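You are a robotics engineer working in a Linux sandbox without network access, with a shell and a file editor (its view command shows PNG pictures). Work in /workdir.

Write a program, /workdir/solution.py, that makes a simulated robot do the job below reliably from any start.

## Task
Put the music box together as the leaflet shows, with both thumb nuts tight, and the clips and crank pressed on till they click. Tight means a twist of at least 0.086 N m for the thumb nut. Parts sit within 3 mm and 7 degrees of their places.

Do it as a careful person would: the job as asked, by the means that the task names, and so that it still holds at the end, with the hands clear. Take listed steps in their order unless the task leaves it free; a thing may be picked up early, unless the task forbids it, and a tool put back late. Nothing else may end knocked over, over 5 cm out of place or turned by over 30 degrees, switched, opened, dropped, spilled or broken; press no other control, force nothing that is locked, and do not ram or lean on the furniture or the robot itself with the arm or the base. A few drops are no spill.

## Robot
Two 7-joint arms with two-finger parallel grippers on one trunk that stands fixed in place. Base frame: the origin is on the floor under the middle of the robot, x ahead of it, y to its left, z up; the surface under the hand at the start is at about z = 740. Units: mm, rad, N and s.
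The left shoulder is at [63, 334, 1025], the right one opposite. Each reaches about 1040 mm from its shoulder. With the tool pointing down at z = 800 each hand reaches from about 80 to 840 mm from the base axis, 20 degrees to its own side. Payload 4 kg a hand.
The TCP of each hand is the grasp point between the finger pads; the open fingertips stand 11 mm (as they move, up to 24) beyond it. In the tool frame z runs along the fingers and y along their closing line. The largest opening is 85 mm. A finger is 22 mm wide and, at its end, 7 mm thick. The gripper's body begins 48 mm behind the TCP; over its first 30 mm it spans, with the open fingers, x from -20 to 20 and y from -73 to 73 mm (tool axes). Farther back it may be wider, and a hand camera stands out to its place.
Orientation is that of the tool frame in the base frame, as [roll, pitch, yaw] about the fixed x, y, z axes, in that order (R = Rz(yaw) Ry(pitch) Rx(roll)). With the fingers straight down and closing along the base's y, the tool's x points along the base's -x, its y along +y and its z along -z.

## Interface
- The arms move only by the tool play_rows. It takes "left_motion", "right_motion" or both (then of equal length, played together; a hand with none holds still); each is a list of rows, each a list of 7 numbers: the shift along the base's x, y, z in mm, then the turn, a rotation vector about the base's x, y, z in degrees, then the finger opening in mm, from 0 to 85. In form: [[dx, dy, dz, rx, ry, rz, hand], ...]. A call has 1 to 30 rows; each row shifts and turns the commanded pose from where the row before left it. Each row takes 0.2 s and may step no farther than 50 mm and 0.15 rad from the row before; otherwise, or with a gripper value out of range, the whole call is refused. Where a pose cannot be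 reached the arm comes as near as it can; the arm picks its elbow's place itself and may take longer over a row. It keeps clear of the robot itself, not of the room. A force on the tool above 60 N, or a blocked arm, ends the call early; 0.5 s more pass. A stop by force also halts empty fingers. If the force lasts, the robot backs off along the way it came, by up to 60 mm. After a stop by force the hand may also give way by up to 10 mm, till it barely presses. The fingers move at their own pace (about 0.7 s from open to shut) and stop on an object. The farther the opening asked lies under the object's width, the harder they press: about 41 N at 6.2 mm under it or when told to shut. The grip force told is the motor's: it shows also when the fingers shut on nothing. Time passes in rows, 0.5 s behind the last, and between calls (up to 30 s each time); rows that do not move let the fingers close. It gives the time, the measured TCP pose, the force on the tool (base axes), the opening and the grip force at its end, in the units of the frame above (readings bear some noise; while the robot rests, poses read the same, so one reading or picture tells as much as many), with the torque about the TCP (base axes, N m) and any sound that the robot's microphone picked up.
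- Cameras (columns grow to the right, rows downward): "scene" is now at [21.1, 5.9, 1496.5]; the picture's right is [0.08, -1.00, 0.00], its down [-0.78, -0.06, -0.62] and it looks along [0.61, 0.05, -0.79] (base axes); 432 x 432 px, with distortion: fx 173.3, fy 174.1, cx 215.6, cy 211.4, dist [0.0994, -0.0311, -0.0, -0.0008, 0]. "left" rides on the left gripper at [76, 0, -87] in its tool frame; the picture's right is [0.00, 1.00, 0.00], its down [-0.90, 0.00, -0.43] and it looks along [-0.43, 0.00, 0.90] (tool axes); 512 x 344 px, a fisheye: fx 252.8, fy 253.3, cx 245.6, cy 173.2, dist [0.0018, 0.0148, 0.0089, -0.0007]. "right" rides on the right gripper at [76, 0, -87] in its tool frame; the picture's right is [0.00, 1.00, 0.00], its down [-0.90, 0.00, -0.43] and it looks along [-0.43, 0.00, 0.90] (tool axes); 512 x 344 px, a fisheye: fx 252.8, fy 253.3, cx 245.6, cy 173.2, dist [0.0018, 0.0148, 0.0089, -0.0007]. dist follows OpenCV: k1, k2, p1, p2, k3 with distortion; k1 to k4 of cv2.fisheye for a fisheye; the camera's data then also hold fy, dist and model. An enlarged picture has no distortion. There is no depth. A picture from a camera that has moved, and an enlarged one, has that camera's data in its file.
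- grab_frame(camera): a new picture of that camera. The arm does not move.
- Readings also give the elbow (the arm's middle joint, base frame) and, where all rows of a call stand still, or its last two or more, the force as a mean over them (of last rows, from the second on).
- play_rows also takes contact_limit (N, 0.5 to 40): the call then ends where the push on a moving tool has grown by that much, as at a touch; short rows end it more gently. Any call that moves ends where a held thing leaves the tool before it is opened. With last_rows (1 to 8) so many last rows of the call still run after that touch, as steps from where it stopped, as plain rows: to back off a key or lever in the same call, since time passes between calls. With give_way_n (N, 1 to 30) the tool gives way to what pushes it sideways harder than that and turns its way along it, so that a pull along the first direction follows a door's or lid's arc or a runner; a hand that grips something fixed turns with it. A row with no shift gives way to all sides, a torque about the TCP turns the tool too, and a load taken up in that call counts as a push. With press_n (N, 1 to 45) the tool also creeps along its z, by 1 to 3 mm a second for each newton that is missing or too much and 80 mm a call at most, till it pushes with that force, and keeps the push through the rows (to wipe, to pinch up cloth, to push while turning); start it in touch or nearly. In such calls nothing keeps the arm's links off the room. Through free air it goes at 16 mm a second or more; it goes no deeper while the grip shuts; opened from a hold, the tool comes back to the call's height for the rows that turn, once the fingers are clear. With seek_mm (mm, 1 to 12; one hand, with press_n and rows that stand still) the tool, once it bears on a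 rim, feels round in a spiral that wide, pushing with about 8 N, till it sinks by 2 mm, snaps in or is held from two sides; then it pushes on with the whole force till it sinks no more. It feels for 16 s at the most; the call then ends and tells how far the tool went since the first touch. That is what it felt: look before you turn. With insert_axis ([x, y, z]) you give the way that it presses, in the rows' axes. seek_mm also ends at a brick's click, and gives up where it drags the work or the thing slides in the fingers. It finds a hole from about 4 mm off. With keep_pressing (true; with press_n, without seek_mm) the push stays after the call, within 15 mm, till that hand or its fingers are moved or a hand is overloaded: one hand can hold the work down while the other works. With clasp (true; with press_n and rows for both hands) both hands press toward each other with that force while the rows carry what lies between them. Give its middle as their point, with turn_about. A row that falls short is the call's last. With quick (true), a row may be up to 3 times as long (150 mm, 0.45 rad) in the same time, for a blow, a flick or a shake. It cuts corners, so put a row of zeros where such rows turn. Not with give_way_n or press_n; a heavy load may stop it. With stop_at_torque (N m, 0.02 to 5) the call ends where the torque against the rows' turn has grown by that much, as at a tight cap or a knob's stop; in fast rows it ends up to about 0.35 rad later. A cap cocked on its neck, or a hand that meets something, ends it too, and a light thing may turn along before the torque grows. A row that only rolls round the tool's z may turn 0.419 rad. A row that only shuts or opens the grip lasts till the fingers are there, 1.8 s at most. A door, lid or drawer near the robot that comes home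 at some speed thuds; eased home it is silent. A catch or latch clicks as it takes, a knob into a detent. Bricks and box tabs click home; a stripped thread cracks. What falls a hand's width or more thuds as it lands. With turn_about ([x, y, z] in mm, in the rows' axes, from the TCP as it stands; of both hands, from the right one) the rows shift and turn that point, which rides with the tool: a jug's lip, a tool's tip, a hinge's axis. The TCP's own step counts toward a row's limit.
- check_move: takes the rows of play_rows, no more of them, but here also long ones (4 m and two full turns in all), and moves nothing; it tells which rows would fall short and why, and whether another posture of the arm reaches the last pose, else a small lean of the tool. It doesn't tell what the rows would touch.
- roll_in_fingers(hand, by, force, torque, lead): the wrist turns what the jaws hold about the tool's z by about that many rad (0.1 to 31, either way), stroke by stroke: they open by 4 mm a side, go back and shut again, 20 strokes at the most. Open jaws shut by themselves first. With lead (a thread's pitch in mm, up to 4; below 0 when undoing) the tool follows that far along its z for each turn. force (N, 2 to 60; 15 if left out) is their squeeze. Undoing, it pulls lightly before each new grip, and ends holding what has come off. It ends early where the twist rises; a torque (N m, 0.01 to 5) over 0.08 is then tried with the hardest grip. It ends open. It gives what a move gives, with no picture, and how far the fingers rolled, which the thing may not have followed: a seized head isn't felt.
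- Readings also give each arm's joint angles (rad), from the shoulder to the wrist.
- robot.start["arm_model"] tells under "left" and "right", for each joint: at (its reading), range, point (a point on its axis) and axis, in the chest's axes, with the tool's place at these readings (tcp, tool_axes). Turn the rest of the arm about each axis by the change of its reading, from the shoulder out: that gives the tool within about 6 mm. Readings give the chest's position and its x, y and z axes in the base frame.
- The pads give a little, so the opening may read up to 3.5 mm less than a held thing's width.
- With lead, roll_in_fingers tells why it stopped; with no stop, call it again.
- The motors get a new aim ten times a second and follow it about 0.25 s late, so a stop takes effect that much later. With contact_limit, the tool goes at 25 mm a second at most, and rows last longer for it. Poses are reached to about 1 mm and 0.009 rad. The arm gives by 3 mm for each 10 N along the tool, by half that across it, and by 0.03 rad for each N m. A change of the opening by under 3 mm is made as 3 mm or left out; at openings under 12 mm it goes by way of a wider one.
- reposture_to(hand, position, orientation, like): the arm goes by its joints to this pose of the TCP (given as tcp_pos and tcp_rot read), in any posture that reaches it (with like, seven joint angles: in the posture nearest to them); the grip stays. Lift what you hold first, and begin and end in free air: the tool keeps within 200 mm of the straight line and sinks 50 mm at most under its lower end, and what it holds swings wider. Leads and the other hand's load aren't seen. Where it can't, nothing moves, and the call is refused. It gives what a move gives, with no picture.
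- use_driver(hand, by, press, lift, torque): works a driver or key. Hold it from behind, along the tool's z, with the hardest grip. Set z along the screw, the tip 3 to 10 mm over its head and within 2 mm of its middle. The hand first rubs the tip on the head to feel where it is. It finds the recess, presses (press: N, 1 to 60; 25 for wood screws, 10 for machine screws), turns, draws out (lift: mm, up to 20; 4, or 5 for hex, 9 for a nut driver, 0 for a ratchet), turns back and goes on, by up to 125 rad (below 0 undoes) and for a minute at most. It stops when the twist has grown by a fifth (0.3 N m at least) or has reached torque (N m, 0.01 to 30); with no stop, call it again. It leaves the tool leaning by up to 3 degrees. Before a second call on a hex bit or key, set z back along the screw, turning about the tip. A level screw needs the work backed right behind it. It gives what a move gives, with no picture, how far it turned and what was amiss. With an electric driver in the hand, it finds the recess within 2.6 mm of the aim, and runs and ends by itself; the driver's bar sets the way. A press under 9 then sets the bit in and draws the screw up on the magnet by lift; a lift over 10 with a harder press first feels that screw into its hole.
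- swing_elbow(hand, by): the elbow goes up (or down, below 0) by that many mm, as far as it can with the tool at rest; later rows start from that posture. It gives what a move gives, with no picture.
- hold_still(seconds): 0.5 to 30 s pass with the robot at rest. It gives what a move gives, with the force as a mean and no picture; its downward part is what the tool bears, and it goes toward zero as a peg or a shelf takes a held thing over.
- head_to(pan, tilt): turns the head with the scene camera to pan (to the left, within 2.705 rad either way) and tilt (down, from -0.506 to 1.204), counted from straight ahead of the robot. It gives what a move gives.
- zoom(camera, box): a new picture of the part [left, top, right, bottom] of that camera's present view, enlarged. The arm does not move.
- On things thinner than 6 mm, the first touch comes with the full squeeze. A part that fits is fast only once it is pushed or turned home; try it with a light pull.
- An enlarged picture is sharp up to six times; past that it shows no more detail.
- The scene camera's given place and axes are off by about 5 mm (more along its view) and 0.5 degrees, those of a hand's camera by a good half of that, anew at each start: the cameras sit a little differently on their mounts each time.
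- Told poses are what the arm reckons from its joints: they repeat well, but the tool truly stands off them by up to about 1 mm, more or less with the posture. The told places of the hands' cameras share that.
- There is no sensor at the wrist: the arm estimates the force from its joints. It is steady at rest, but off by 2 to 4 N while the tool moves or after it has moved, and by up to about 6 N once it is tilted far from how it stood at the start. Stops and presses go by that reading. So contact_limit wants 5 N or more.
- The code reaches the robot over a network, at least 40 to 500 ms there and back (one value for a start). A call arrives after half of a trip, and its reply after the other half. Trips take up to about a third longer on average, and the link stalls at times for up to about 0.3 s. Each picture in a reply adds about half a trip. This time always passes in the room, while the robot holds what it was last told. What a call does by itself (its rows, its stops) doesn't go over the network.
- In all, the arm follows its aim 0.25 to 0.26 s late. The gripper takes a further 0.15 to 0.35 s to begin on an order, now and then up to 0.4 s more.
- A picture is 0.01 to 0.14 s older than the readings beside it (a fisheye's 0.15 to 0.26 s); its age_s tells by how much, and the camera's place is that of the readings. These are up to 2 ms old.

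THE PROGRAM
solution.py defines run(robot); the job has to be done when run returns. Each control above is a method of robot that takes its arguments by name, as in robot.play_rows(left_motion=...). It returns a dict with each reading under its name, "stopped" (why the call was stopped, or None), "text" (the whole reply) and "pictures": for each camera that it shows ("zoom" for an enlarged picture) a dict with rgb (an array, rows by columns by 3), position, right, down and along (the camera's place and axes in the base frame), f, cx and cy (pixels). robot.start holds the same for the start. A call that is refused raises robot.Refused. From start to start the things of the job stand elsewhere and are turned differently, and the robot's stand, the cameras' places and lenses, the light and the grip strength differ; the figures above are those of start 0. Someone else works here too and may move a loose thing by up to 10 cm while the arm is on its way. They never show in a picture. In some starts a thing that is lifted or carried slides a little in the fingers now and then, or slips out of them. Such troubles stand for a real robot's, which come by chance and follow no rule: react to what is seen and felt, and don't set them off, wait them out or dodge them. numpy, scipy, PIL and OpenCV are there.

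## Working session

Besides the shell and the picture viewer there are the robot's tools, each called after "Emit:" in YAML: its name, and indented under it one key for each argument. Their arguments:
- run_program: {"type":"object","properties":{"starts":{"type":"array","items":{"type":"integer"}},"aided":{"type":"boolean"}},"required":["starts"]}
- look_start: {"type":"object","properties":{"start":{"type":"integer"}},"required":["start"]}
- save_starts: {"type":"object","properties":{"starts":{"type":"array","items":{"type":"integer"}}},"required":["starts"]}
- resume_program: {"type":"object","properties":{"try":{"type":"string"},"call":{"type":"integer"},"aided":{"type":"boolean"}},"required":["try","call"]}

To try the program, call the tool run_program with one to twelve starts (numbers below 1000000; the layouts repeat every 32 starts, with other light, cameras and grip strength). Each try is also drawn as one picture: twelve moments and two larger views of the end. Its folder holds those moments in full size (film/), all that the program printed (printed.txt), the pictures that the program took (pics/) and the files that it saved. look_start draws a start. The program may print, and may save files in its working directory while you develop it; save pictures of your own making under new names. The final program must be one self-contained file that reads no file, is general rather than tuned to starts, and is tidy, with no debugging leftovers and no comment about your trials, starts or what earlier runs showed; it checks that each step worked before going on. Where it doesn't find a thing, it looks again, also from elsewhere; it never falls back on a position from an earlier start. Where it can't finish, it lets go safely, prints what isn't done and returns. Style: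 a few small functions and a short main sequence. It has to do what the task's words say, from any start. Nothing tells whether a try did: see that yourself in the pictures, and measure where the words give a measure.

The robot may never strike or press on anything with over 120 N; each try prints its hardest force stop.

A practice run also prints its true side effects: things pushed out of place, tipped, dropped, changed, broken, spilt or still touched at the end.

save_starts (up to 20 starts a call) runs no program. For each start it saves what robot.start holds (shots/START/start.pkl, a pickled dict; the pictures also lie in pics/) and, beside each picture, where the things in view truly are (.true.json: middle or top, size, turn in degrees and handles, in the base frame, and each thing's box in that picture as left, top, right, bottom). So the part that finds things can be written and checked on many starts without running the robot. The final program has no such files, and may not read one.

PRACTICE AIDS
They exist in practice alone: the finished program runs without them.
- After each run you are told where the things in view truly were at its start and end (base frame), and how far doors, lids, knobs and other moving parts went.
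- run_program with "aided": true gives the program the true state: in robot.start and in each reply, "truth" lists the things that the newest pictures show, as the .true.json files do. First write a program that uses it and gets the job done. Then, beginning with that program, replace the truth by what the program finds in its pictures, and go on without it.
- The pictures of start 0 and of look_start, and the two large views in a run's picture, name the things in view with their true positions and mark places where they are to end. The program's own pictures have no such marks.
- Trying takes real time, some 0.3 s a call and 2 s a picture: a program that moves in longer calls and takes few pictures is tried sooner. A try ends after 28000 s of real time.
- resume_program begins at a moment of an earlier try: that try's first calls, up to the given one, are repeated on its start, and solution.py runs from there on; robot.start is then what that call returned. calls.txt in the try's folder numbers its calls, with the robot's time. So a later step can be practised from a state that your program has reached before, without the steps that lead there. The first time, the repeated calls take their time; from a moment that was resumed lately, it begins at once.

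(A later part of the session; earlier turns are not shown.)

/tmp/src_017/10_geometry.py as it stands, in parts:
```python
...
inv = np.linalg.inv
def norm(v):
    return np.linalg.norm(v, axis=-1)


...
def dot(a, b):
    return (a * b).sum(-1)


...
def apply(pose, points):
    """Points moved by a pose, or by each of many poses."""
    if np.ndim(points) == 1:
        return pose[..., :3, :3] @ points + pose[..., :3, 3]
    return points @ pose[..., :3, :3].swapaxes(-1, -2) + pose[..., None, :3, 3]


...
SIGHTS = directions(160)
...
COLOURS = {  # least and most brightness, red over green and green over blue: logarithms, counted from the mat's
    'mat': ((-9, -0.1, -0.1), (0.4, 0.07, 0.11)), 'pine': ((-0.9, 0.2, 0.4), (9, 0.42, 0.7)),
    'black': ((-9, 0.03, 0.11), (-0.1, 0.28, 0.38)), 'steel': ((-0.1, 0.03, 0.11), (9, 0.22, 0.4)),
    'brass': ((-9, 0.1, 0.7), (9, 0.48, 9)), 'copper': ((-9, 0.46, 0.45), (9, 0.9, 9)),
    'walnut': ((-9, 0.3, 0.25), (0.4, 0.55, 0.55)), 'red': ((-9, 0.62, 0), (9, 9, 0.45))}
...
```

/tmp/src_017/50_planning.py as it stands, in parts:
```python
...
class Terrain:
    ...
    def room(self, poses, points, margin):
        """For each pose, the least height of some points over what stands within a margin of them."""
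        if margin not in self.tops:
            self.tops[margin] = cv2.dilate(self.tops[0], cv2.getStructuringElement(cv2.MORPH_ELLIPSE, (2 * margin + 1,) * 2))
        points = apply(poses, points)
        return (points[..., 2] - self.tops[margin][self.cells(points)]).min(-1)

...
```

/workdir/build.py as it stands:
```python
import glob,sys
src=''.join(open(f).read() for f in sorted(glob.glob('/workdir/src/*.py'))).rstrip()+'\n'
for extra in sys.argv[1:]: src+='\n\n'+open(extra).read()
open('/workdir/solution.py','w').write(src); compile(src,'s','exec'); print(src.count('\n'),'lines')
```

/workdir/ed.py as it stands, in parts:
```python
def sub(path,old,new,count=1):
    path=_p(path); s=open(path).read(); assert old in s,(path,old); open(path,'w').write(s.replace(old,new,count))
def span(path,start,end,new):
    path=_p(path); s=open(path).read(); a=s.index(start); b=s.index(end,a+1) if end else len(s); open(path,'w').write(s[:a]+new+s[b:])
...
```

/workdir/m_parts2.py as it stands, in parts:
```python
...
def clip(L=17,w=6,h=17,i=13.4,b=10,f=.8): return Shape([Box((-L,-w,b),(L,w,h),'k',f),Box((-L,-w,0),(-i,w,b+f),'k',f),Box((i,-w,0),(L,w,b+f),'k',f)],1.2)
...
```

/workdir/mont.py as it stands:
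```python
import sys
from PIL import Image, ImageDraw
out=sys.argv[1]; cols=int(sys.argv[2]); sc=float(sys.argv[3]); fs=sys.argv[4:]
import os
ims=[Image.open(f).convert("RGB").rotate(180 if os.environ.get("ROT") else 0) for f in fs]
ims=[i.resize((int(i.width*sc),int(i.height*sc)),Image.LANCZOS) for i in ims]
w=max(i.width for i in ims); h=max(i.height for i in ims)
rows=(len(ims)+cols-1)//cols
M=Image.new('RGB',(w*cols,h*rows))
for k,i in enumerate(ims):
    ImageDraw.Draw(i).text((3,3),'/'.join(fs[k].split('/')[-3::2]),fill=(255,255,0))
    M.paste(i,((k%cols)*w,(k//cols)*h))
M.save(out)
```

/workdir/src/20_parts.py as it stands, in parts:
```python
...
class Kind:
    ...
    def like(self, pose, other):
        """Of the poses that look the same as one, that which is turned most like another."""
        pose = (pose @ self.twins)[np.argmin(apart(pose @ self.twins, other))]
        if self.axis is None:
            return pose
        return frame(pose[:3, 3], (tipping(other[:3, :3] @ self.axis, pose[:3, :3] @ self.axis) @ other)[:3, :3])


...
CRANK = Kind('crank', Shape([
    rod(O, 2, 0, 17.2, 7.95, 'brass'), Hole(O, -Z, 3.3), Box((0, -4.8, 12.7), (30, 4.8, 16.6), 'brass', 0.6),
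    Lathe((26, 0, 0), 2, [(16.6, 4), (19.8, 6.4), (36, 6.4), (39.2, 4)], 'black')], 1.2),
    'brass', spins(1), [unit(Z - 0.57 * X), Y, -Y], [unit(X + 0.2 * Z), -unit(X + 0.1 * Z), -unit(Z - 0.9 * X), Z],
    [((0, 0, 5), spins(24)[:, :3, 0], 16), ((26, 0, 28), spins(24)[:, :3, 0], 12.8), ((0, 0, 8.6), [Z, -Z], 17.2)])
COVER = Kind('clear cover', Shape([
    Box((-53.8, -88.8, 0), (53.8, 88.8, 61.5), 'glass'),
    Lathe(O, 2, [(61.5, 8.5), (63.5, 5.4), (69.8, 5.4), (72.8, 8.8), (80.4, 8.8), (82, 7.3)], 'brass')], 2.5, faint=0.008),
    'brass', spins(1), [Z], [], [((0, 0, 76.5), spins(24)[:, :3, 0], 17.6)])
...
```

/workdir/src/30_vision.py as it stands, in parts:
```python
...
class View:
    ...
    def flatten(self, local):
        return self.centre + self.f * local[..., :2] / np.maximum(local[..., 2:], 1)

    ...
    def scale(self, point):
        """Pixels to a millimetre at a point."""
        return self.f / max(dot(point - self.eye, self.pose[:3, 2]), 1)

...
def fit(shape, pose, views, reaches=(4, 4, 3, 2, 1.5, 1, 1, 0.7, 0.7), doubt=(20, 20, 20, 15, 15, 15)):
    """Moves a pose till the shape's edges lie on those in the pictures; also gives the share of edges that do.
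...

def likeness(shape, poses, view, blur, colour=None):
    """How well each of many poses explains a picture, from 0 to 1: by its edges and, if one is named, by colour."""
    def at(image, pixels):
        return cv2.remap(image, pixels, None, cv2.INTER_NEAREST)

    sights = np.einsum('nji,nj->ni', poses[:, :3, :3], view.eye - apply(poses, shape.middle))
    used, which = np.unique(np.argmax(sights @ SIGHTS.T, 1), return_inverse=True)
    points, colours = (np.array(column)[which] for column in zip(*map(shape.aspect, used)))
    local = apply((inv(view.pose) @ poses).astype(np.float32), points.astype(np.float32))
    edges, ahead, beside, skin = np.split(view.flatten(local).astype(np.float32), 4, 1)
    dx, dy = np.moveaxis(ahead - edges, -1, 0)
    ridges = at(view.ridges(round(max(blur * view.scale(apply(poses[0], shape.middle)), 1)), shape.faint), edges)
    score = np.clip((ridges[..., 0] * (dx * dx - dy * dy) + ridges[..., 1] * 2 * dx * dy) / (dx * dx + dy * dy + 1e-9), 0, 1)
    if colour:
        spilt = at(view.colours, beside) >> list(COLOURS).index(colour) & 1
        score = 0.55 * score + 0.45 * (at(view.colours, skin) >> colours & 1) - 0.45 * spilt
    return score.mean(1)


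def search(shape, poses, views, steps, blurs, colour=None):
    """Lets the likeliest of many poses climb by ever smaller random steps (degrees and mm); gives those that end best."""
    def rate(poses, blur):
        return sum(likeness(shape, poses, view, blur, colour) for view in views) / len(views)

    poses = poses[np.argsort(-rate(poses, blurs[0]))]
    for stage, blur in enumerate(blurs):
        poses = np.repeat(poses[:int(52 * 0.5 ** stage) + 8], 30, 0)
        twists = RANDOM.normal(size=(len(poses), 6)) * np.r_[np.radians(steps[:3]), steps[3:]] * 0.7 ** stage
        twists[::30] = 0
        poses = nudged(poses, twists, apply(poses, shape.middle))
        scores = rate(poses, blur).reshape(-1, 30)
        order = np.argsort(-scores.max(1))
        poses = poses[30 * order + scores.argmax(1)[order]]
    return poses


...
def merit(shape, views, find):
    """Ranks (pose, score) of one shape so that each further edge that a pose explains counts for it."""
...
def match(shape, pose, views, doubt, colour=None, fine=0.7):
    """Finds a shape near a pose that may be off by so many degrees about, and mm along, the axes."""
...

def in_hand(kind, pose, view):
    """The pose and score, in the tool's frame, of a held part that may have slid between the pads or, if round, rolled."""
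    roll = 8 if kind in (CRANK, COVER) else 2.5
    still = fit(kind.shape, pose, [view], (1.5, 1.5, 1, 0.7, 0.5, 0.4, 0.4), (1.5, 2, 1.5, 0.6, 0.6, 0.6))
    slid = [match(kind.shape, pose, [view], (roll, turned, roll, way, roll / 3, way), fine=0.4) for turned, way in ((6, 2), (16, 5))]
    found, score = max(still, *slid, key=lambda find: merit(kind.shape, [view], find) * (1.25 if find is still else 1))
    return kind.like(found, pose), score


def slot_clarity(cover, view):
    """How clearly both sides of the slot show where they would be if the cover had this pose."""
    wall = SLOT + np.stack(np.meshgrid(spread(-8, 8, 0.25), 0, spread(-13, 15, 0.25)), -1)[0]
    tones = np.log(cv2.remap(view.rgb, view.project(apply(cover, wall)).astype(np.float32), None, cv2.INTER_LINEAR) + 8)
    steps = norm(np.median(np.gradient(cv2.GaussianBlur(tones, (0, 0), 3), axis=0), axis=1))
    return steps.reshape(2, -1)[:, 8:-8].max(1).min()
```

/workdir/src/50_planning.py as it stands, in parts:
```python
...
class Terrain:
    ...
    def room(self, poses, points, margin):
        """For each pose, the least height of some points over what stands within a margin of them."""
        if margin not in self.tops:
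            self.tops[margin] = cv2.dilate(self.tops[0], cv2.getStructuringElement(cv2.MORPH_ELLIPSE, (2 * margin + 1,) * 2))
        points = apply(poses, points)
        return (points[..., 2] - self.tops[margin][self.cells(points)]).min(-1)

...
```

```bash
cd /workdir && sed -n 150,332p src/10_geometry.py; cat src/40_arms.py
```

```text
        ends = np.array([self.low, self.high], float)
        for (a, b, c), i in itertools.product(((0, 1, 2), (1, 2, 0), (2, 0, 1)), (0, 1)):
            for u, v in itertools.product(spread(*ends[:, b], step), spread(*ends[:, c], step)):
                yield ends[i, a] * AXES[a] + u * AXES[b] + v * AXES[c], (2 * i - 1) * AXES[a]


@dataclass
class Lathe:
    """A turned solid along one of the axes; its profile lists (height, radius)."""
    origin: tuple
    axis: int
    profile: list
    colour: str

    def ring(self, height, radius, step):
        along, u, v = np.roll(AXES, -self.axis, 0)
        for angle in spread(0, 2 * np.pi, min(step / radius, 0.5)):
            out = np.cos(angle) * u + np.sin(angle) * v
            yield self.origin + height * along + radius * out, along, out

    def outline(self):
        corners = np.array([(self.profile[0][0], 0), *self.profile, (self.profile[-1][0], 0)], float)
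        return corners, unit(np.diff(corners, axis=0)[:, ::-1] * (-1, 1))

    def edges(self, step):
        corners, normals = self.outline()
        for (height, radius), first, second in zip(corners[1:], normals, normals[1:]):
            for point, along, out in self.ring(height, radius, step):
                yield point, np.cross(along, out), first @ (along, out), second @ (along, out), 0.0
        for (low, radius), (high, other) in zip(corners, corners[1:]):
            if high - low > max(2, 4 * abs(radius - other)):
                for height, side in itertools.product(spread(low, high, step * 0.6), (1, -1)):
                    here = np.interp(height, (low, high), (radius, other))
                    yield self.origin + height * AXES[self.axis], side * AXES[self.axis], 0 * X, 0 * X, here

    def skin(self, step):
        corners, normals = self.outline()
        for a, b, normal in zip(corners, corners[1:], normals):
            for share in spread(0, 1, step / norm(b - a)) if norm(b - a) > step / 3 else ():
                for point, along, out in self.ring(*(a + share * (b - a)), step):
                    yield point, normal @ (along, out)


@dataclass
class Hole:
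    """The mouth of a round hole in a face."""
    origin: tuple
    normal: np.ndarray
    radius: float
    colour: str = ''

    def edges(self, step):
        for point, along, out in Lathe(self.origin, np.argmax(np.abs(self.normal)), [], '').ring(0, self.radius, step / 2):
            yield point, np.cross(along, out), self.normal, self.normal, 0.0


@dataclass
class Panel:
    """A rectangle that shows on a face."""
    low: tuple
    high: tuple
    normal: np.ndarray
    colour: str = ''

    def edges(self, step):
        for point, tangent, first, second, _ in Box(self.low, self.high, '').edges(step):
            if dot(first + second, self.normal) > 0:
                yield point, tangent, self.normal, self.normal, 0.0


class Shape:
    """Solids that make one thing, with points a step apart along its edges and over its surface.

    In a picture, its edges count little where they are weaker than faint, or farther off than rough (mm).
    """

    def __init__(self, solids, step=None, faint=0.02, rough=0.3):
        self.solids, self.faint, self.rough, self.aspects = solids, faint, rough, {}
        filled = [s for s in solids if s.colour]
        self.boxes = np.array([(s.low, s.high) for s in filled if isinstance(s, Box)], float).reshape(-1, 2, 3)
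        self.rods = np.array([(*s.origin, *AXES[s.axis], a[0], b[0], min(a[1], b[1])) for s in filled if isinstance(s, Lathe)
                              for a, b in zip(s.profile, s.profile[1:]) if b[0] > a[0]], float).reshape(-1, 9)
        if step:
            self.sample_edges(step)
            self.sample_skin(filled, step * 1.3)

    def sample_edges(self, step):
        edges = [np.array(column, float) for column in zip(*(e for s in self.solids for e in s.edges(step)))]
        point, _, first, second, radius = edges
        over_first, over_second, over_both = (self.contains(point + 0.2 * (a * first + b * second))
                                              for a, b in ((1, -1), (-1, 1), (1, 1)))
        flat = dot(first, second) > 0.99
        inner = over_both & (over_first != over_second)
        keep = (norm(first) == 0) | flat | inner | ~(over_first | over_second | over_both)
        first[inner & over_first] *= -1
        second[inner & over_second] *= -1
        radius[inner] = 0
        self.edges = [column[keep] for column in (*edges, flat)]

    def sample_skin(self, filled, step):
        point, normal, colour = map(np.array, zip(*((p, n, s.colour) for s in filled for p, n in s.skin(step))))
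        keep = ~self.contains(point + 0.2 * normal)
        for hole in (s for s in self.solids if isinstance(s, Hole)):
            keep &= norm(point - hole.origin) > hole.radius + 0.5
        self.cloud = np.vstack([point[keep], self.edges[0][norm(self.edges[2]) > 0]])
        keep &= colour != 'glass'
        self.skin = point[keep], normal[keep], np.array([list(COLOURS).index(name) for name in colour[keep]])
        self.middle = (self.cloud.min(0) + self.cloud.max(0)) / 2
        self.radius = norm(self.cloud - self.middle).max()

    @cached_property
    def opaque(self):
        return Shape([solid for solid in self.solids if solid.colour != 'glass'])

    def tinted(self, colour):
        return self.skin[0][self.skin[2] == list(COLOURS).index(colour)]

    def distance(self, points):
        """How far points are outside the solids (below 0: inside)."""
        points = points[..., None, :]
        out = np.maximum(self.boxes[:, 0] - points, points - self.boxes[:, 1])
        offset = points - self.rods[:, :3]
        along = dot(offset, self.rods[:, 3:6])
        across = norm(offset - along[..., None] * self.rods[:, 3:6]) - self.rods[:, 8]
        to_rods = np.maximum(across, np.maximum(self.rods[:, 6] - along, along - self.rods[:, 7]))
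        return np.concatenate([norm(np.maximum(out, 0)) + np.minimum(out.max(-1), 0), to_rods], -1).min(-1)

    def contains(self, points):
        return self.distance(points) < 0

    def hides(self, points, eye, margin=0.0):
        """Which points the solids, grown by a margin, hide from an eye."""
        start = points[:, None]
        ray = eye - start + 1e-7
        a, b = (self.boxes[:, 0] - margin - start) / ray, (self.boxes[:, 1] + margin - start) / ray
        hidden = (np.maximum(np.minimum(a, b).max(-1), 0) < np.minimum(np.maximum(a, b).min(-1), 1)).any(1)
        if len(self.rods):
            offset, axis = start - self.rods[:, :3], self.rods[:, 3:6]
            at, rate = dot(offset, axis), dot(ray, axis)
            a, b = (self.rods[:, 6] - margin - at) / rate, (self.rods[:, 7] + margin - at) / rate
            square = dot(ray, ray) - rate ** 2 + 1e-9
            middle = (at * rate - dot(offset, ray)) / square
            half = np.sqrt(np.maximum(middle ** 2 - (dot(offset, offset) - at ** 2 - (self.rods[:, 8] + margin) ** 2) / square, 0))
            hidden |= (np.maximum(np.maximum(np.minimum(a, b), middle - half), 0) < np.minimum(np.maximum(a, b), middle + half)).any(1)
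        return hidden

    def outline(self, eye, most=None):
        """Points, tangents and weights of the edges that an eye sees."""
        point, tangent, first, second, radius, flat = self.edges
        sight = unit(eye - point)
        facing_first, facing_second = dot(first, sight), dot(second, sight)
        smooth = norm(first) == 0
        rim = smooth | (facing_first * facing_second < 0)
        chosen = np.flatnonzero(rim | (np.minimum(facing_first, facing_second) > 0.15))
        if most:
            chosen = chosen[::len(chosen) // most + 1]
        point, tangent, first, second, radius, flat, sight, smooth, rim = (c[chosen] for c in (*self.edges, sight, smooth, rim))
        both, across = first + second, np.cross(tangent, eye - point)
        nearness = smooth * radius / np.maximum(dot(across, across), 1)
        out = unit(unit(across) + nearness[:, None] * np.cross(across, tangent))
        out = np.where(rim[:, None], out * np.where(smooth | (dot(out, both) > 0), 1, -1)[:, None], unit(both))
        probe = point + np.where(smooth[:, None], (radius[:, None] + 0.15) * out, 0.15 * both)
        seen = ~self.hides(probe, eye)
        weight = np.where(rim | flat, 1.0, np.where(dot(first, second) > 0.5, 0.2, 0.35))
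        return (point + radius[:, None] * (out - both))[seen], tangent[seen], weight[seen]

    def aspect(self, index):
        """What shows from one of the sights: points on edges, a step along them, beside the shape, on it; its colours."""
        if index not in self.aspects:
            sight = SIGHTS[index]
            eye = self.middle + 600 * sight
            points, tangents, weights = self.outline(eye, 400)
            across = np.cross(tangents, sight)
            edges = drawn(weights * norm(across), SAMPLES)
            beside = np.vstack([points + side * (2 + self.radius / 25) * unit(across) for side in (1, -1)])
            beside = beside[drawn(~self.hides(beside + 0.5 * (beside - eye), eye, 1.5), SAMPLES)]
            skin, normals, colours = (column[::len(column) // 900 + 1] for column in self.skin)
            facing = np.maximum(normals @ sight, 0) * ~self.hides(skin + 0.2 * normals, eye)
            shown = drawn(facing / np.sqrt(np.bincount(colours, facing)[colours] + 1), SAMPLES)
            self.aspects[index] = np.vstack([points[edges], points[edges] + tangents[edges], beside, skin[shown]]), colours[shown]
        return self.aspects[index]


# ---------------------------------------------------------------- the robot (poses in the kit's frame)

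class Trouble(Exception):
    """A step did not work out."""


class Stuck(Trouble):
    """A part neither goes home nor can be taken away again."""


class Link:
    """The robot, with its latest readings."""

    def __init__(self, robot):
        self.robot, self.readings, self.clicked, self.popped = robot, dict(robot.start), False, False

    def call(self, name, **arguments):
        try:
            reply = getattr(self.robot, name)(**arguments)
        except self.robot.Refused as refusal:
            raise Trouble(f'{name} was refused: {refusal}') from None
        self.readings.update(reply)
        self.clicked |= any(sound in str(reply.get('heard')) for sound in ('snap', 'click'))
        self.popped |= 'pop' in str(reply.get('heard'))
        return reply


class Camera:
    def __init__(self, link, name):
        self.link, self.name, self.lens = link, name, link.robot.start['pictures'][name]
        self.base = frame(-MAT_Z * Z)   # where the robot stands, as this camera sees the kit
        self.error = frame()            # how the camera sits off its told place

    def zoom(self, offset, half):
        """An enlarged picture; its offset from the lens's axis and its half width count in focal lengths."""
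        half = np.clip(self.lens['f'] * half, 39, 168)
        centre = (self.lens['cx'], self.lens['cy']) + self.lens['f'] * offset
        centre = np.clip(centre, half, self.lens['rgb'].shape[1::-1] - half)
        reply = self.link.call('zoom', camera=self.name, box=np.r_[centre - half, centre + half].round().astype(int).tolist())
        view = View(reply['pictures']['zoom'])
        view.pose = self.base @ view.pose @ self.error
        return view


class Arm(Camera):
    def __init__(self, link, name):
        super().__init__(link, name)
        model = link.readings['arm_model'][name]
        points, axes = np.array(model['point']), np.array(model['axis'])
        limbs = np.diff([*points[1::2], model['tcp']], axis=0)
        self.shoulder, self.lengths = points[1] + link.readings['chest position'], norm(limbs)
        self.outward, self.signs = int(np.sign(self.shoulder[1])), np.ones(7)
        self.signs[::2] = np.sign(dot(axes[::2], np.array([Z, *limbs])))
        self.mount = inv(self.pose) @ self.base @ View(self.lens).pose
        self.gap = OPEN

    def read(self, name):
        return self.link.readings[f'{self.name}_{name}']

    @property
    def pose(self):
        return self.base @ frame(self.read('tcp_pos'), Rotation.from_euler('xyz', self.read('tcp_rot')).as_matrix())

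    @property
    def home(self):
        return self.base @ frame((330, 560 * self.outward, MAT_Z + 290)) @ turn(X, 180)

    def posture(self, tools):
        """Near enough the joint angles for tool poses, with the elbow up; and where the wrist then is."""
        upper, fore, hand = self.lengths
        tools = inv(self.base) @ tools
        along = tools[..., :3, 2]
        wrist = tools[..., :3, 3] - hand * along - self.shoulder
        span, toward = norm(wrist)[..., None], unit(wrist)
        ahead = np.clip((upper ** 2 - fore ** 2 + span ** 2) / (2 * span * upper), -0.9999, 0.9999)
        first = ahead * toward + np.sqrt(1 - ahead ** 2) * unit(Z - toward[..., 2:] * toward)
        second = unit(wrist - upper * first)
        hinges = np.cross(Z, first), np.cross(first, second), np.cross(second, along)
        joints = [angle_about(Z, Y, hinges[0]), np.radians(between(Z, first)),
                  angle_about(first, *hinges[:2]), np.radians(between(first, second)),
                  angle_about(second, *hinges[1:]), np.radians(between(second, along)),
                  angle_about(along, hinges[2], -tools[..., :3, 1])]
        return np.stack(joints, -1) * self.signs, wrist + self.shoulder

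    def strain(self, tools):
        """How awkward tool poses are for this arm; endless where they are out of its reach."""
        joints, wrist = self.posture(tools)
        joints, span, full = np.abs(joints), norm(wrist - self.shoulder), self.lengths[:2].sum()
        return (2 * beyond(span, full - 70, full - 3) + beyond(span, 360, 275) + beyond(wrist[..., 0], 300, 190)
                + beyond(joints[..., 4], 1.3, 2.5) + beyond(joints[..., 5], 1.6, 1.96) + beyond(joints[..., 5], 0.7, 0.2)
                + beyond(joints[..., 6], 1.8, 2.8) + beyond(-self.outward * wrist[..., 1], 0, 320))

    def rows(self, poses, pace):
        rows, poses = [], inv(self.base) @ np.array(poses)
        for a, b in zip(poses, poses[1:]):
            twist = twist_between(a, b, a[:3, 3])
            count = int(max(norm(twist[3:]) / pace, norm(twist[:3]) / 0.145)) + 1
            rows += [np.r_[twist[3:] / count, np.degrees(twist[:3]) / count, self.gap].tolist()] * count
        return rows

    def play(self, *poses, pace=35, pause=0, **options):
        """Goes through poses in straight lines, at so many mm a row, and then stands for some rows."""
        rows = self.rows([self.pose, *poses], pace) + [[0.0] * 6 + [self.gap]] * pause
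        for start in range(0, len(rows), 30):
            reply = self.link.call('play_rows', **{f'{self.name}_motion': rows[start:start + 30]}, **options)
            if reply['stopped']:
                break
        return reply

    def glide(self, *poses, pace=35):
        """Goes through poses in free air. After a push, the first stretch only takes the load off."""
        for way in (poses, *[poses[-1:]] * 3):
            stopped = self.play(*way, pace=pace, pause=1)['stopped']
            if stopped:
                raise Trouble(f'the {self.name} arm was {stopped}')
            if norm((poses[-1] - self.pose)[:3, 3]) < 2.5 and apart(poses[-1], self.pose) < 1.5:
                return
        raise Trouble(f'the {self.name} arm does not get there')

    def feel(self, tool, limit=7):
        """Goes slowly toward a pose till something is in the way; tells by how much it falls short."""
        for _ in range(4):
            before = self.pose
            if not self.play(tool, pace=2.5, pause=2, contact_limit=limit)['stopped'] or norm((before - self.pose)[:3, 3]) < 1.2:
                break
        return norm((tool - self.pose)[:3, 3])

    def press(self, direction, force, wipe=None, **options):
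        """Pushes with a force, standing still or wiping sideways by some way."""
        way, pause = ([], 7) if wipe is None else ([frame(wipe) @ self.pose], 2)
        self.play(*way, pace=0.6, pause=pause, press_n=force, insert_axis=(direction @ self.base[:3, :3]).tolist(), **options)

    def raise_elbow(self):
        sag = self.shoulder[2] + self.lengths[0] * np.cos(self.posture(self.pose)[0][1]) - self.read('elbow')[2]
        if sag > 30:
            self.link.call('swing_elbow', hand=self.name, by=float(sag))

    def set_gap(self, gap):
        gap = float(np.clip(gap, 0, OPEN))
        if gap != self.gap:
            self.gap = gap
            self.play(pause=3)

    def go_home(self):
        home = inv(self.base) @ self.home
        self.link.call('reposture_to', hand=self.name, position=home[:3, 3].tolist(), like=self.posture(self.home)[0].tolist(),
                       orientation=Rotation.from_matrix(home[:3, :3]).as_euler('xyz').tolist())

    def picture(self, point, radius):
        """An enlarged picture of a ball of space."""
        sight, gap = apply(inv(self.pose @ self.mount), point), self.read('finger_gap')
        view = self.zoom(np.radians(between(sight, Z)) * unit(sight[:2]), np.arctan(radius / norm(sight)))
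        view.tool = view.pose @ inv(self.mount)
        view.screens = [(Shape(fingers(gap, tip_of(gap)) + BODY[:1]), view.tool, 0.7)]
        return view

    def calibrate(self):
        """Finds how the camera truly sits, from where it sees the open fingers; tells whether that worked."""
        view = self.picture(self.pose[:3, 3], 70)
        view.screens = [(Shape(mirrored((-12, 50, -60), (9, 70, 6), 1, 'black')), view.tool, 0)]
        tool, score = match(pads(self.read('finger_gap')), view.tool, [view], (0.3, 0.3, 0.3, 3.5, 3.5, 3.5), fine=0.5)
        if score > 0.62:
            self.error, self.mount = self.error @ inv(self.mount) @ inv(tool) @ view.pose, inv(tool) @ view.pose
        return score > 0.62
```

```bash
cd /workdir && cat ed.py t.py m_hand.py m_hand2.py dbg.py ev.sh; free -m; cp -r src /tmp/src_020
```

```text
def sub(path,old,new,count=1):
    path=_p(path); s=open(path).read(); assert old in s,(path,old); open(path,'w').write(s.replace(old,new,count))
def span(path,start,end,new):
    path=_p(path); s=open(path).read(); a=s.index(start); b=s.index(end,a+1) if end else len(s); open(path,'w').write(s[:a]+new+s[b:])
def _p(p):
    import glob
    return glob.glob(f'/workdir/src/{p}*')[0] if isinstance(p,int) else p
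from m_plan2 import *
import resource,tracemalloc
b=bench_of('020_start50'.replace('50','50')) if 0 else bench_of('017_start18')
print('base',resource.getrusage(0).ru_maxrss//1024)
tracemalloc.start()
for seat in SEATS:
    tracemalloc.reset_peak(); t=time.time()
    part,m=choose(b,seat); part.pose=seat.pose; part.fitted=True
    print(seat.kind.name,len(grasps_of(seat.kind)[0]),tracemalloc.get_traced_memory()[1]>>20,'MB peak',tracemalloc.get_traced_memory()[0]>>20,'kept %.0fs'%(time.time()-t),flush=True)
d=next(recs('017_start18','cover',True)); tracemalloc.reset_peak(); recognise(COVER,d['prior'],d['views']); print('recognise',tracemalloc.get_traced_memory()[1]>>20)
print('rss',resource.getrusage(0).ru_maxrss//1024)
# chains the in-hand looks of recorded runs with the present code; compares with truth
from dd import *
import re,sys,collections,time
np.set_printoptions(precision=1,suppress=True,linewidth=200)
vec=lambda s:np.array(s.split(),float)
SH={k.name.split()[-1]:k for k in KIT}
def holds(f):
    L=open(f).read().split('\n'); cur=None; side=None; truth=None; fresh=0
    for l in L:
        if l.startswith('PLAN'): kind=l.split(' cost')[0].split()[-1]; side=re.search(r'(left|right)',l).group(1)[0]; width=float(re.search(r' w([\d.]+)',l)[1])
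        if not side: continue
        m=re.search(r'TRUTH (.*?) \[(.*?)\] (\{.*\})',l)
        if m and m[1].split()[-1]==kind: truth=(vec(m[2]),eval(m[3])); fresh=2
        m=re.match(r'\d+ (.) \w+ n\d+ d\[(.*?)\] -> \[(.*?)\] F\[(.*?)\] g([\d.]+)/(\d+)',l)
        if m and m[1]==side:
            fresh-=1; held=float(m[5])>3 and int(m[6])>10
            if held and cur is None: cur=[]
            if not held and cur is not None:
                if cur: yield kind,side,width,cur
                cur=None
        m=re.search(r' d(\d+) match (\w+)',l)
        if m and m[2]==kind and cur is not None:
            if cur and cur[-1][-1]==int(m[1])-1 and lastm: cur[-1][-1]+=1
            else: cur.append([truth if fresh>0 else None,int(m[1]),int(m[1])])
        lastm=bool(m and m[2]==kind)
if __name__=='__main__':
  out=[]
  for f in sorted(glob.glob(f'runs/{sys.argv[1]}*/log.txt')):
    for kind,side,width,cur in holds(f):
        if sys.argv[3:] and kind not in sys.argv[3:]: continue
        K=SH[kind]; g=None; rows=[]
        for truth,a,b in cur[:4]:
            d=rec(f.replace('log.txt','d%03d.pkl'%a)); e=d if a==b else rec(f.replace('log.txt','d%03d.pkl'%b)); v=d['views'][0]
            if g is None: g=inv(v.tool)@d['prior']
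            g,s=in_hand(K,g,v.within(v.tool))
            rows.append((a,truth,e['pose'],e['score'],v.tool@g,s))
        out.append((f[5:-8],kind,side,rows))
  pickle.dump(out,open(sys.argv[2],'wb'))
from dd import *
import sys,collections
np.set_printoptions(precision=1,suppress=True,linewidth=200)
SH={k.name.split()[-1]:k for k in KIT}
D=[h for f in sys.argv[1:] for h in pickle.load(open(f,'rb'))]
off=collections.defaultdict(list); koff=collections.defaultdict(list)
def errs(kind,r): return [apply(p,SH[kind].shape.middle)-r[1][0] for p in (r[2],r[4])]
for run,kind,side,rows in D:
    for r in rows[1:]:
        if r[1]: koff[kind].append(errs(kind,r)[1])
koff={k:np.median(v,0) for k,v in koff.items()}
for run,kind,side,rows in D:
    for r in rows[1:]:
        if r[1]: off[run,side].append(errs(kind,r)[1]-koff[kind])
E=collections.defaultdict(list); S=collections.defaultdict(list)
for run,kind,side,rows in D:
    S[kind]+=[(r[3],r[5]) for r in rows]
    rr=[r for r in rows[1:] if r[1]]
    if not rr: continue
    r=rr[-1]; e=np.array(errs(kind,r))-koff[kind]-np.median(off[run,side],0); E[kind].append(norm(e))
    if norm(e).max()>2.6: print(run,kind,side,'d',r[0],'old',e[0],'%.2f'%r[3],'new',e[1],'%.2f'%r[5],'turn %.0f'%apart(SH[kind].like(r[2],r[4]),r[4]))
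for k,v in E.items(): print(k,len(v),koff[k],'mean',np.mean(v,0),'max',np.max(v,0),'score min %.2f %.2f'%tuple(np.min(S[k],0)),'p10 %.2f %.2f'%tuple(np.percentile(S[k],10,0)))
# ---- development hooks (not part of the final program)
import pickle, time as _time, traceback
from PIL import Image
np.set_printoptions(precision=2,suppress=True,linewidth=200)
_LOG=open('log.txt','w'); _N=[0]; _CALLS=[0]; _T0=_time.process_time()
def log(*a): print(*a,file=_LOG,flush=True)
def brief(p): return f'{p[:3,3]} r{np.degrees(rotvec(p))}'
def _draw(view,items,size=512):
    im=(255*(view.rgb/255)**.75).astype(np.uint8); k=size/im.shape[0]; im=cv2.resize(im,None,fx=k,fy=k)
    for shape,pose in items:
        p,t,w=shape.outline(apply(inv(pose),view.eye)); p=apply(pose,p); s=view.shows(p)
        for (u,v),ww in zip((view.project(p[s])+.5)*k-.5,w[s]): cv2.circle(im,(int(u*16),int(v*16)),9,(0,255,0) if ww>.9 else (255,0,255),-1,cv2.LINE_AA,4)
    return im
def shot(view,items,name):
    _N[0]+=1; im=_draw(view,items); cv2.putText(im,f'{_N[0]} {name}',(4,18),0,.6,(255,255,0),2); Image.fromarray(im).save(f'd{_N[0]:03d}.jpg',quality=88); return _N[0]
_NAMES={id(k.shape):k.name.split()[-1] for k in KIT}; _NAMES.update({id(CASE):'case',id(BOARD):'board'})
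_depth=[0]
def _wrap(f):
    def g(shape,pose,views,*a,**k):
        _depth[0]+=1
        try: r=f(shape,pose,views,*a,**k)
        finally: _depth[0]-=1
        if _depth[0]==0:
            sh=getattr(shape,'shape',shape); nm=_NAMES.get(id(sh),'other')
            n=shot(views[-1],[(sh,r[0])],f'{nm} {r[1]:.2f}')
            kind=[k for k in KIT if k.shape is sh]; q=kind[0].like(r[0],pose) if kind else r[0]
            tw=twist_between(pose,q,apply(pose,sh.middle))
            log(f'  d{n} {f.__name__} {nm} {r[1]:.2f} at {apply(q,sh.middle)} moved {tw[3:]} {np.degrees(tw[:3])}')
            pickle.dump(dict(name=nm,prior=pose,pose=r[0],score=r[1],args=a,views=[dict(pose=v.pose,f=v.f,centre=v.centre,rgb=v.rgb.astype(np.uint8),tool=getattr(v,'tool',None),
              screens=[(s.boxes,s.rods,p,m) for s,p,m in v.screens]) for v in views]),open(f'd{n:03d}.pkl','wb')) if KEEP else 0
        return r
    return g
KEEP=True
match=_wrap(match); recognise=_wrap(recognise)
_in_hand=in_hand
def in_hand(kind,pose,view):
    def match(shape,p,views):
        q,s=_in_hand(kind,pose,view); return view.tool@q,s
    q,s=_wrap(match)(kind.shape,view.tool@pose,[view.within(inv(view.tool))]); return inv(view.tool)@q,s
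_SEEN={}
def _truth(r):
    try:
        T=r.get('truth') or []; T=T.get('things',T) if isinstance(T,dict) else T
        for t in T:
            p=np.array(t.get('centre',t.get('middle')),float); old=_SEEN.setdefault(t['name'],[])
            if not any(norm(p-q)<3.5 for q in old):
                old.append(p); log('  TRUTH',t['name'],apply(_ARMS[0].base,p).round(),{k:v for k,v in t.items() if 'yaw' in k or 'tilt' in k})
    except Exception as e: log('  truth?',e,str(r.get('truth'))[:200])
_fb=Bench.find_board
def find_board(self): _fb(self); _SEEN.clear(); log('LEAF',[apply(p,np.array([0,0,150.])).round() for s,p in self.fixtures[1:]],'kit',inv(self.arms[0].base)[:3,3].round())
Bench.find_board=find_board
_call=Link.call
def _logged(self,name,**a):
    _CALLS[0]+=1
    try: r=_call(self,name,**a)
    except Trouble as t: log('  REFUSED',t); raise
    _truth(r)
    if name not in('zoom','head_to'):
        side=a.get('hand') or ('left' if 'left_motion' in a else 'right'); arm=[x for x in _ARMS if x.name==side][0]
        rows=np.array(a.get(side+'_motion',[[0]*7])); opts={k:v for k,v in a.items() if k not in('left_motion','right_motion','position','orientation','like','hand')}
        extra={k:(v[:75] if isinstance(v,str) else v) for k,v in r.items() if not k.startswith(('left','right','chest','head','stopped in')) and k not in('text','pictures','t','truth') and v}
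        dj=(np.array(arm.read('joint angles'))-arm.posture(arm.pose)[0]+np.pi)%(2*np.pi)-np.pi
        log(f'{_CALLS[0]} {side[0]} {name[:4]} n{len(rows)} d{rows[:,:3].sum(0)} -> {arm.pose[:3,3]} F{np.array(arm.read("force")).round(1)} g{arm.read("finger_gap"):.1f}/{arm.read("grip_force"):.0f} dj{np.abs(dj).max():.2f}',opts or '',extra or '')
    return r
Link.call=_logged
_ARMS=[]; _ainit=Arm.__init__
def _ai(self,*a): _ainit(self,*a); _ARMS.append(self)
Arm.__init__=_ai
_choose=choose
def choose(bench,seat):
    t=_time.process_time(); part,m=_choose(bench,seat)
    log(f'PLAN {seat.kind.name} cost {m.cost:.2f} {m.arm.name} w{m.width} last={m.last} from {part.middle.round()} tilts {between(-(part.pose@m.grasp)[:3,2],Z):.0f} {between(-(m.end@m.grasp)[:3,2],Z):.0f} end {m.end[:3,3].round()} cpu {_time.process_time()-t:.0f}'); return part,m
_insist=insist
def insist(bench,step,*a):
    log('=====',step.__name__,*[getattr(getattr(x,'kind',x),'name','') for x in a],'t',bench.link.readings['t']); return _insist(bench,step,*a)
_tinit=Trouble.__init__
def _ti(self,*a): _tinit(self,*a); log('TROUBLE',*a)
Trouble.__init__=_ti
_run=run
def run(robot):
    try: _run(robot)
    except Exception: log(traceback.format_exc()); print('crash')
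    log('cpu',_time.process_time()-_T0)
#!/bin/bash
# ev.sh run : events
grep -n -E '===== fill|TROUBLE|PLAN|heard|Trace' runs/$1/log.txt | sed -E "s/(:[0-9]+ .) .*(press_n': [0-9]+)?.*'heard'/\1 heard/; s/ +/ /g; s/; the commanded.*//; s/ cpu [0-9]+//; s/last=True //; s/===== fill/##/" | cut -c1-130
               total        used        free      shared  buff/cache   available
Mem:            3984         356        3428          13         449        3628
Swap:              0           0           0
```

```bash
cd /workdir && cat > e.py <<'EOF'
from ed import *
sub(50,'''        if margin not in self.tops:
''','''        if poses.ndim > 2 and len(poses) > 200:
            return np.concatenate([self.room(half, points, margin) for half in np.array_split(poses, 2)])
        if margin not in self.tops:
''')
span(30,'def likeness(','def search(','''def likeness(shape, poses, view, blur, colour=None):
    """How well each of many poses explains a picture, from 0 to 1: by its edges and, if one is named, by colour."""
    def at(image, pixels):
        return cv2.remap(image, pixels, None, cv2.INTER_NEAREST)

    def rate(poses):
        sights = np.einsum('nji,nj->ni', poses[:, :3, :3], view.eye - apply(poses, shape.middle))
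        used, which = np.unique(np.argmax(sights @ SIGHTS.T, 1), return_inverse=True)
        points, colours = (np.array(column)[which] for column in zip(*map(shape.aspect, used)))
        local = apply((inv(view.pose) @ poses).astype(np.float32), points.astype(np.float32))
        edges, ahead, beside, skin = np.split(view.flatten(local).astype(np.float32), 4, 1)
        (dx, dy), (even, odd) = np.moveaxis(ahead - edges, -1, 0), np.moveaxis(at(ridges, edges), -1, 0)
        score = np.clip((even * (dx * dx - dy * dy) + odd * 2 * dx * dy) / (dx * dx + dy * dy + 1e-9), 0, 1)
        if colour:
            spilt = at(view.colours, beside) >> list(COLOURS).index(colour) & 1
            score = 0.55 * score + 0.45 * (at(view.colours, skin) >> colours & 1) - 0.45 * spilt
        return score.mean(1)

    ridges = view.ridges(round(max(blur * view.scale(apply(poses[0], shape.middle)), 1)), shape.faint)
    return np.concatenate([rate(some) for some in np.array_split(poses, len(poses) // 500 + 1)])


''')
EOF
python3 e.py && python3 build.py && cat dd.py m_plan2.py | head -60; OMP_NUM_THREADS=1 timeout 550 python3 t.py
```

```text
1794 lines
from dv import *
import pickle
def mkview(d):
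    v=View.__new__(View); v.pose=d['pose']; v.f=d['f']; v.centre=d['centre']; v.rgb=d['rgb'].astype(np.float32); v.size=np.array(v.rgb.shape[1::-1]); v.slopes={}; v.tool=d['tool']
    v.screens=[] if v.tool is None else [(Shape(fingers(d.get('gap',85),tip_of(d.get('gap',85)))),v.tool,.7)]
    return v
def data(s):
    D=pickle.load(open(f'/workdir/data/{s}.pkl','rb')); D['views']=[(t,mkview(d)) for t,d in D['views']]; return D
def data2(s):
    D=data(s); c=D['case']@inv(D['case_head'])
    for t,v in D['views']:
        if t in('head','mid','wide'): v.told=v.pose; v.pose=c@v.pose
    return D
def of(D,tag): return [v for t,v in D['views'] if t==tag or t[0]==tag]
STARTS=(1,2,3,7,8,9,10,12,14,16,18)
KINDS={k.name:k for k in (CYLINDER,CLIP,FLYWHEEL,BLOCK,COMB,NUT,DRAWER,CRANK,COVER)}
GT=pickle.load(open('/workdir/data/gt.pkl','rb'))
def rec(path):
    d=pickle.load(open(path,'rb')); vs=[]
    for w in d['views']:
        v=mkview({**w,'tool':None}); v.tool=w['tool']
        for bx,rd,p,m in w['screens']:
            s=Shape([]); s.boxes,s.rods=bx,rd; v.screens.append((s,p,m))
        vs.append(v)
    d['views']=vs; return d
def recs(run,name,stereo=None):
    import re
    for f in sorted(glob.glob(f'/workdir/runs/{run}*/log.txt')):
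        for m in re.finditer(r' d(\d+) (match|recognise) %s ([\d.]+)'%name,open(f).read()):
            d=rec(f.replace('log.txt','d%03d.pkl'%int(m[1]))); d['id']=f.split('start')[1].split('/')[0]+'d'+m[1]
            if stereo is None or stereo==(len(d['views'])>1): yield d
# plans on the scenes of a run
from dd import *
import sys,time,re
class R:
    def __init__(s,n): s.start=pickle.load(open(f'shots/{n%20}/start.pkl','rb'))
SH={k.name.split()[-1]:k for k in KIT}
def bench_of(run):
    b=Bench(R(int(run.split('start')[1]))); T=open(f'runs/{run}/log.txt').read().split('===== fill')[0]
    d=max((rec(f'runs/{run}/d00{i}.pkl') for i in (1,2)),key=lambda d:d['score']); v=d['views'][0]; v.pose=inv(d['pose'])@v.pose
    for a in b.arms: a.base=inv(levelled(d['pose']))@a.base
    b.find_leaflet(v)
    for m in list(re.finditer(r' d(\d+) recognise (\w+) ([\d.]+)',T))[::-1]:
        p=Part(SH[m[2]],pickle.load(open(f'runs/{run}/d%03d.pkl'%int(m[1]),'rb'))['pose'],True); p.pose=p.kind.like(p.pose,frame())
        if float(m[3])>.55 and b.missing(p.kind) and not any(q.kind is p.kind and norm(q.middle-p.middle)<25 for q in b.parts): b.parts.append(p)
    return b
if __name__=='__main__':
  for s in sys.argv[1:]:
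    b=bench_of(s); out=[]; t=time.time()
    for seat in SEATS:
        o=seat.kind.name.split()[-1][:3]
        for i in range(4):
            b.doubts=[]
            try: part,m=choose(b,seat)
            except Trouble as e:
                part=[p for p in b.parts if p.kind is seat.kind and not p.fitted][0]; o+=f' FAIL{part.middle.round()}up{part.pose[2,:3].round(1)}'; break
            o+=f' {m.arm.name[0]}{m.cost:.1f}'; part.pose=m.end
            if m.last: break
        part.pose=seat.pose; part.fitted=True; out.append(o)
    print(s,f'{time.time()-t:.0f}s',apply(b.fixtures[1][1],150*Z).round(),'|'.join(out),flush=True)
base 120
pin cylinder 3003 59 MB peak 0 kept 2s
bearing clip 6100 100 MB peak 1 kept 46s
bearing clip 6100 100 MB peak 1 kept 22s
flywheel 2159 56 MB peak 1 kept 3s
comb block 5375 52 MB peak 2 kept 2s
steel comb 10608 57 MB peak 4 kept 1s
thumb nut 2626 47 MB peak 4 kept 7s
thumb nut 2626 47 MB peak 4 kept 3s
trinket drawer 10322 76 MB peak 6 kept 2s
crank 26048 62 MB peak 9 kept 5s
clear cover 10546 79 MB peak 11 kept 3s
recognise 105
rss 233
```

```bash
cd /workdir && grep -n -E 'd13[3-9]|d14[0-4]|TRUTH clear' runs/020_start34/log.txt | cut -c1-200; rm -f v/a.png; python3 mont.py v/a.png 4 0.6 runs/020_start34/d13[5-9].jpg runs/020_start34/d14[0-2].jpg
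```

```text
7:  TRUTH clear cover [ 800. -330.   40.] {'yaw': -63.0, 'tilt': 4}
25:  TRUTH clear cover [ 110. -352.   40.] {'yaw': -63.0, 'tilt': 4}
554:  d133 match cover 0.93 at [ 117.86 -344.54   40.99] moved [ 2.52 -0.6   0.  ] [ 0.14 -0.03  0.13]
558:  TRUTH clear cover [ 122. -346.   69.] {'yaw': -63.0, 'tilt': 4}
560:  d134 match cover 0.91 at [ 118.22 -345.73   70.34] moved [0.27 0.21 0.25] [0.02 0.02 0.  ]
561:  TRUTH clear cover [  3.  -0. 146.] {'yaw': -93.0, 'tilt': 0}
563:  d135 match cover 0.91 at [  1.38  -0.87 146.24] moved [-0.05 -0.04  0.03] [-0.02  0.14  0.05]
564:  d136 match case 0.72 at [ 3.21 -1.16 42.66] moved [ 1.63 -0.25  0.16] [ 0.19 -0.82  0.41]
565:  TRUTH clear cover [  5.  -1. 141.] {'yaw': -93.0, 'tilt': 0}
567:  d137 match cover 0.89 at [  6.87   2.64 137.86] moved [ 3.23  3.61 -3.89] [-2.12  0.07 -0.06]
568:  d138 match case 0.67 at [ 3.07 -1.   42.73] moved [-0.75  0.01  0.23] [-0.22 -0.46 -0.17]
569:  TRUTH clear cover [  1.  -4. 136.] {'yaw': -92.0, 'tilt': 2}
571:  d139 match cover 0.87 at [  1.22  -1.69 132.94] moved [-1.91 -0.34 -0.12] [ 0.81 -0.15 -0.37]
572:  d140 match case 0.69 at [ 3.28 -1.55 43.25] moved [-0.13 -0.39  0.75] [ 0.05 -0.22  0.12]
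574:  TRUTH clear cover [ 4. -4. 84.] {'yaw': -92.0, 'tilt': 2}
581:  d141 match case 0.82 at [ 3.76 -1.24 42.42] moved [ 0.31  0.27 -0.08] [-0.46 -0.35 -0.  ]
582:  d142 match cover 0.61 at [ 4.83 -2.06 80.56] moved [ 1.15 -1.12  0.6 ] [ 3.01 -3.63  0.28]
```

View /workdir/v/a.png

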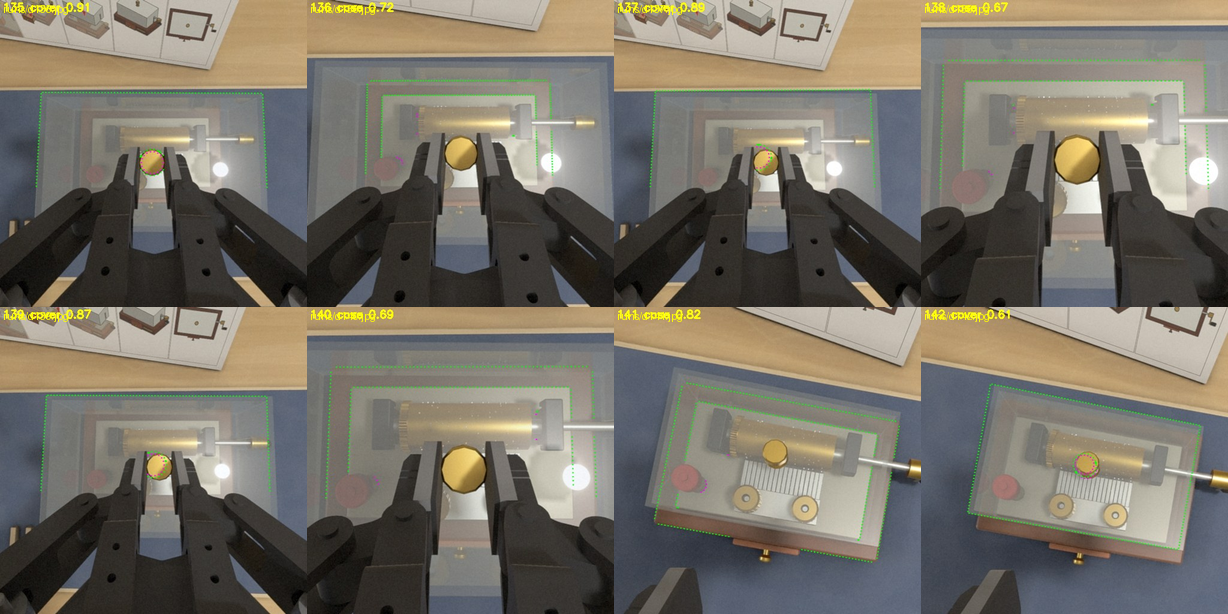

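```bash
cd /workdir && cat > e.py <<'EOF'
from ed import *
span(30,'def in_hand(','def slot_clarity','''def in_hand(kind, pose, view):
    """The pose and score, in the tool's frame, of a held part that may have slid between the pads or, if round, rolled."""
    def rank(find):
        aside = dot(apply(find[0], pinch) - apply(pose, pinch), Y)
        return merit(kind.shape, [view], find) * (1.25 if find is still else 0.9 ** aside ** 2)

    pinch = min((np.array(middle) for middle, _, _ in kind.pinches), key=lambda middle: norm(apply(pose, middle) - 12 * Z))
    roll = 8 if kind in (CRANK, COVER) else 2.5
    still = fit(kind.shape, pose, [view], (1.5, 1.5, 1, 0.7, 0.5, 0.4, 0.4), (1.5, 2, 1.5, 0.6, 0.6, 0.6))
    slid = [match(kind.shape, pose, [view], (roll, turned, roll, way, roll / 3, way), fine=0.4) for turned, way in ((6, 2), (16, 5))]
    found, score = max(still, *slid, key=rank)
    return kind.like(found, pose), score


''')
EOF
python3 e.py && python3 build.py && head -5 dv.py; (OMP_NUM_THREADS=1 timeout 570 python3 m_hand.py '020' /tmp/h1.pkl cover clip cylinder crank & OMP_NUM_THREADS=1 timeout 570 python3 m_hand.py '017' /tmp/h2.pkl cover clip cylinder crank; wait); python3 m_hand2.py /tmp/h1.pkl /tmp/h2.pkl
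```

```text
1799 lines
# dev: loads src and adds drawing + dimension fitting
from dev import *
import os
for _f in sorted(glob.glob('/workdir/src/*.py')): exec(compile(open(_f).read(),_f,'exec'))
def draw(view,items,crop=None,size=500,gamma=.75):
020_start34 cover r d 139 old [ 1.9  2.4 -3.7] 0.87 new [ 0.6 -1.   0.2] 0.93 turn 1
020_start37 clip r d 61 old [-0.6 -0.5 -1. ] 0.95 new [ 1.9  2.2 -0.7] 0.86 turn 2
020_start40 clip l d 44 old [-0.4  2.1 -1.6] 0.93 new [-0.4  2.1 -1.6] 0.93 turn 0
020_start40 cover r d 150 old [ 0.4 -0.6  2.8] 0.92 new [ 0.5 -0.6  2.6] 0.93 turn 0
020_start44 clip l d 45 old [ 0.2  1.  -0.1] 0.95 new [-0.6 -3.6 -0.6] 0.89 turn 7
020_start44 clip r d 53 old [-0.8 -0.3  0.2] 0.82 new [-1.   5.   0.5] 0.83 turn 4
017_start14 clip r d 51 old [ 0.1  4.9 -0.6] 0.85 new [-1.1 -0.5  0. ] 0.83 turn 7
017_start8 cylinder l d 27 old [ 0.5 -2.5  4.4] 0.54 new [-0.3 -1.2  1.1] 0.60 turn 3
017_start9 clip r d 50 old [2.1 1.7 0.6] 0.76 new [2.1 1.7 0.6] 0.76 turn 0
017_start9 cover r d 176 old [-1.9 -0.2  0.3] 0.95 new [-0.4 -2.5 -5.3] 0.88 turn 0
cylinder 26 [-0.1  0.2 -0.3] mean [1.  0.9] max [5.1 2. ] score min 0.49 0.48 p10 0.60 0.60
clip 68 [-0.2 -0.   0.3] mean [1.1 1.1] max [5.  5.1] score min 0.61 0.61 p10 0.85 0.84
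crank 27 [-0.9 -0.1 -0.6] mean [1.3 1.3] max [2.5 2.5] score min 0.84 0.84 p10 0.86 0.86
cover 22 [-0.6 -0.2 -0.3] mean [1.1 1.1] max [4.8 5.9] score min 0.67 0.67 p10 0.82 0.82
```

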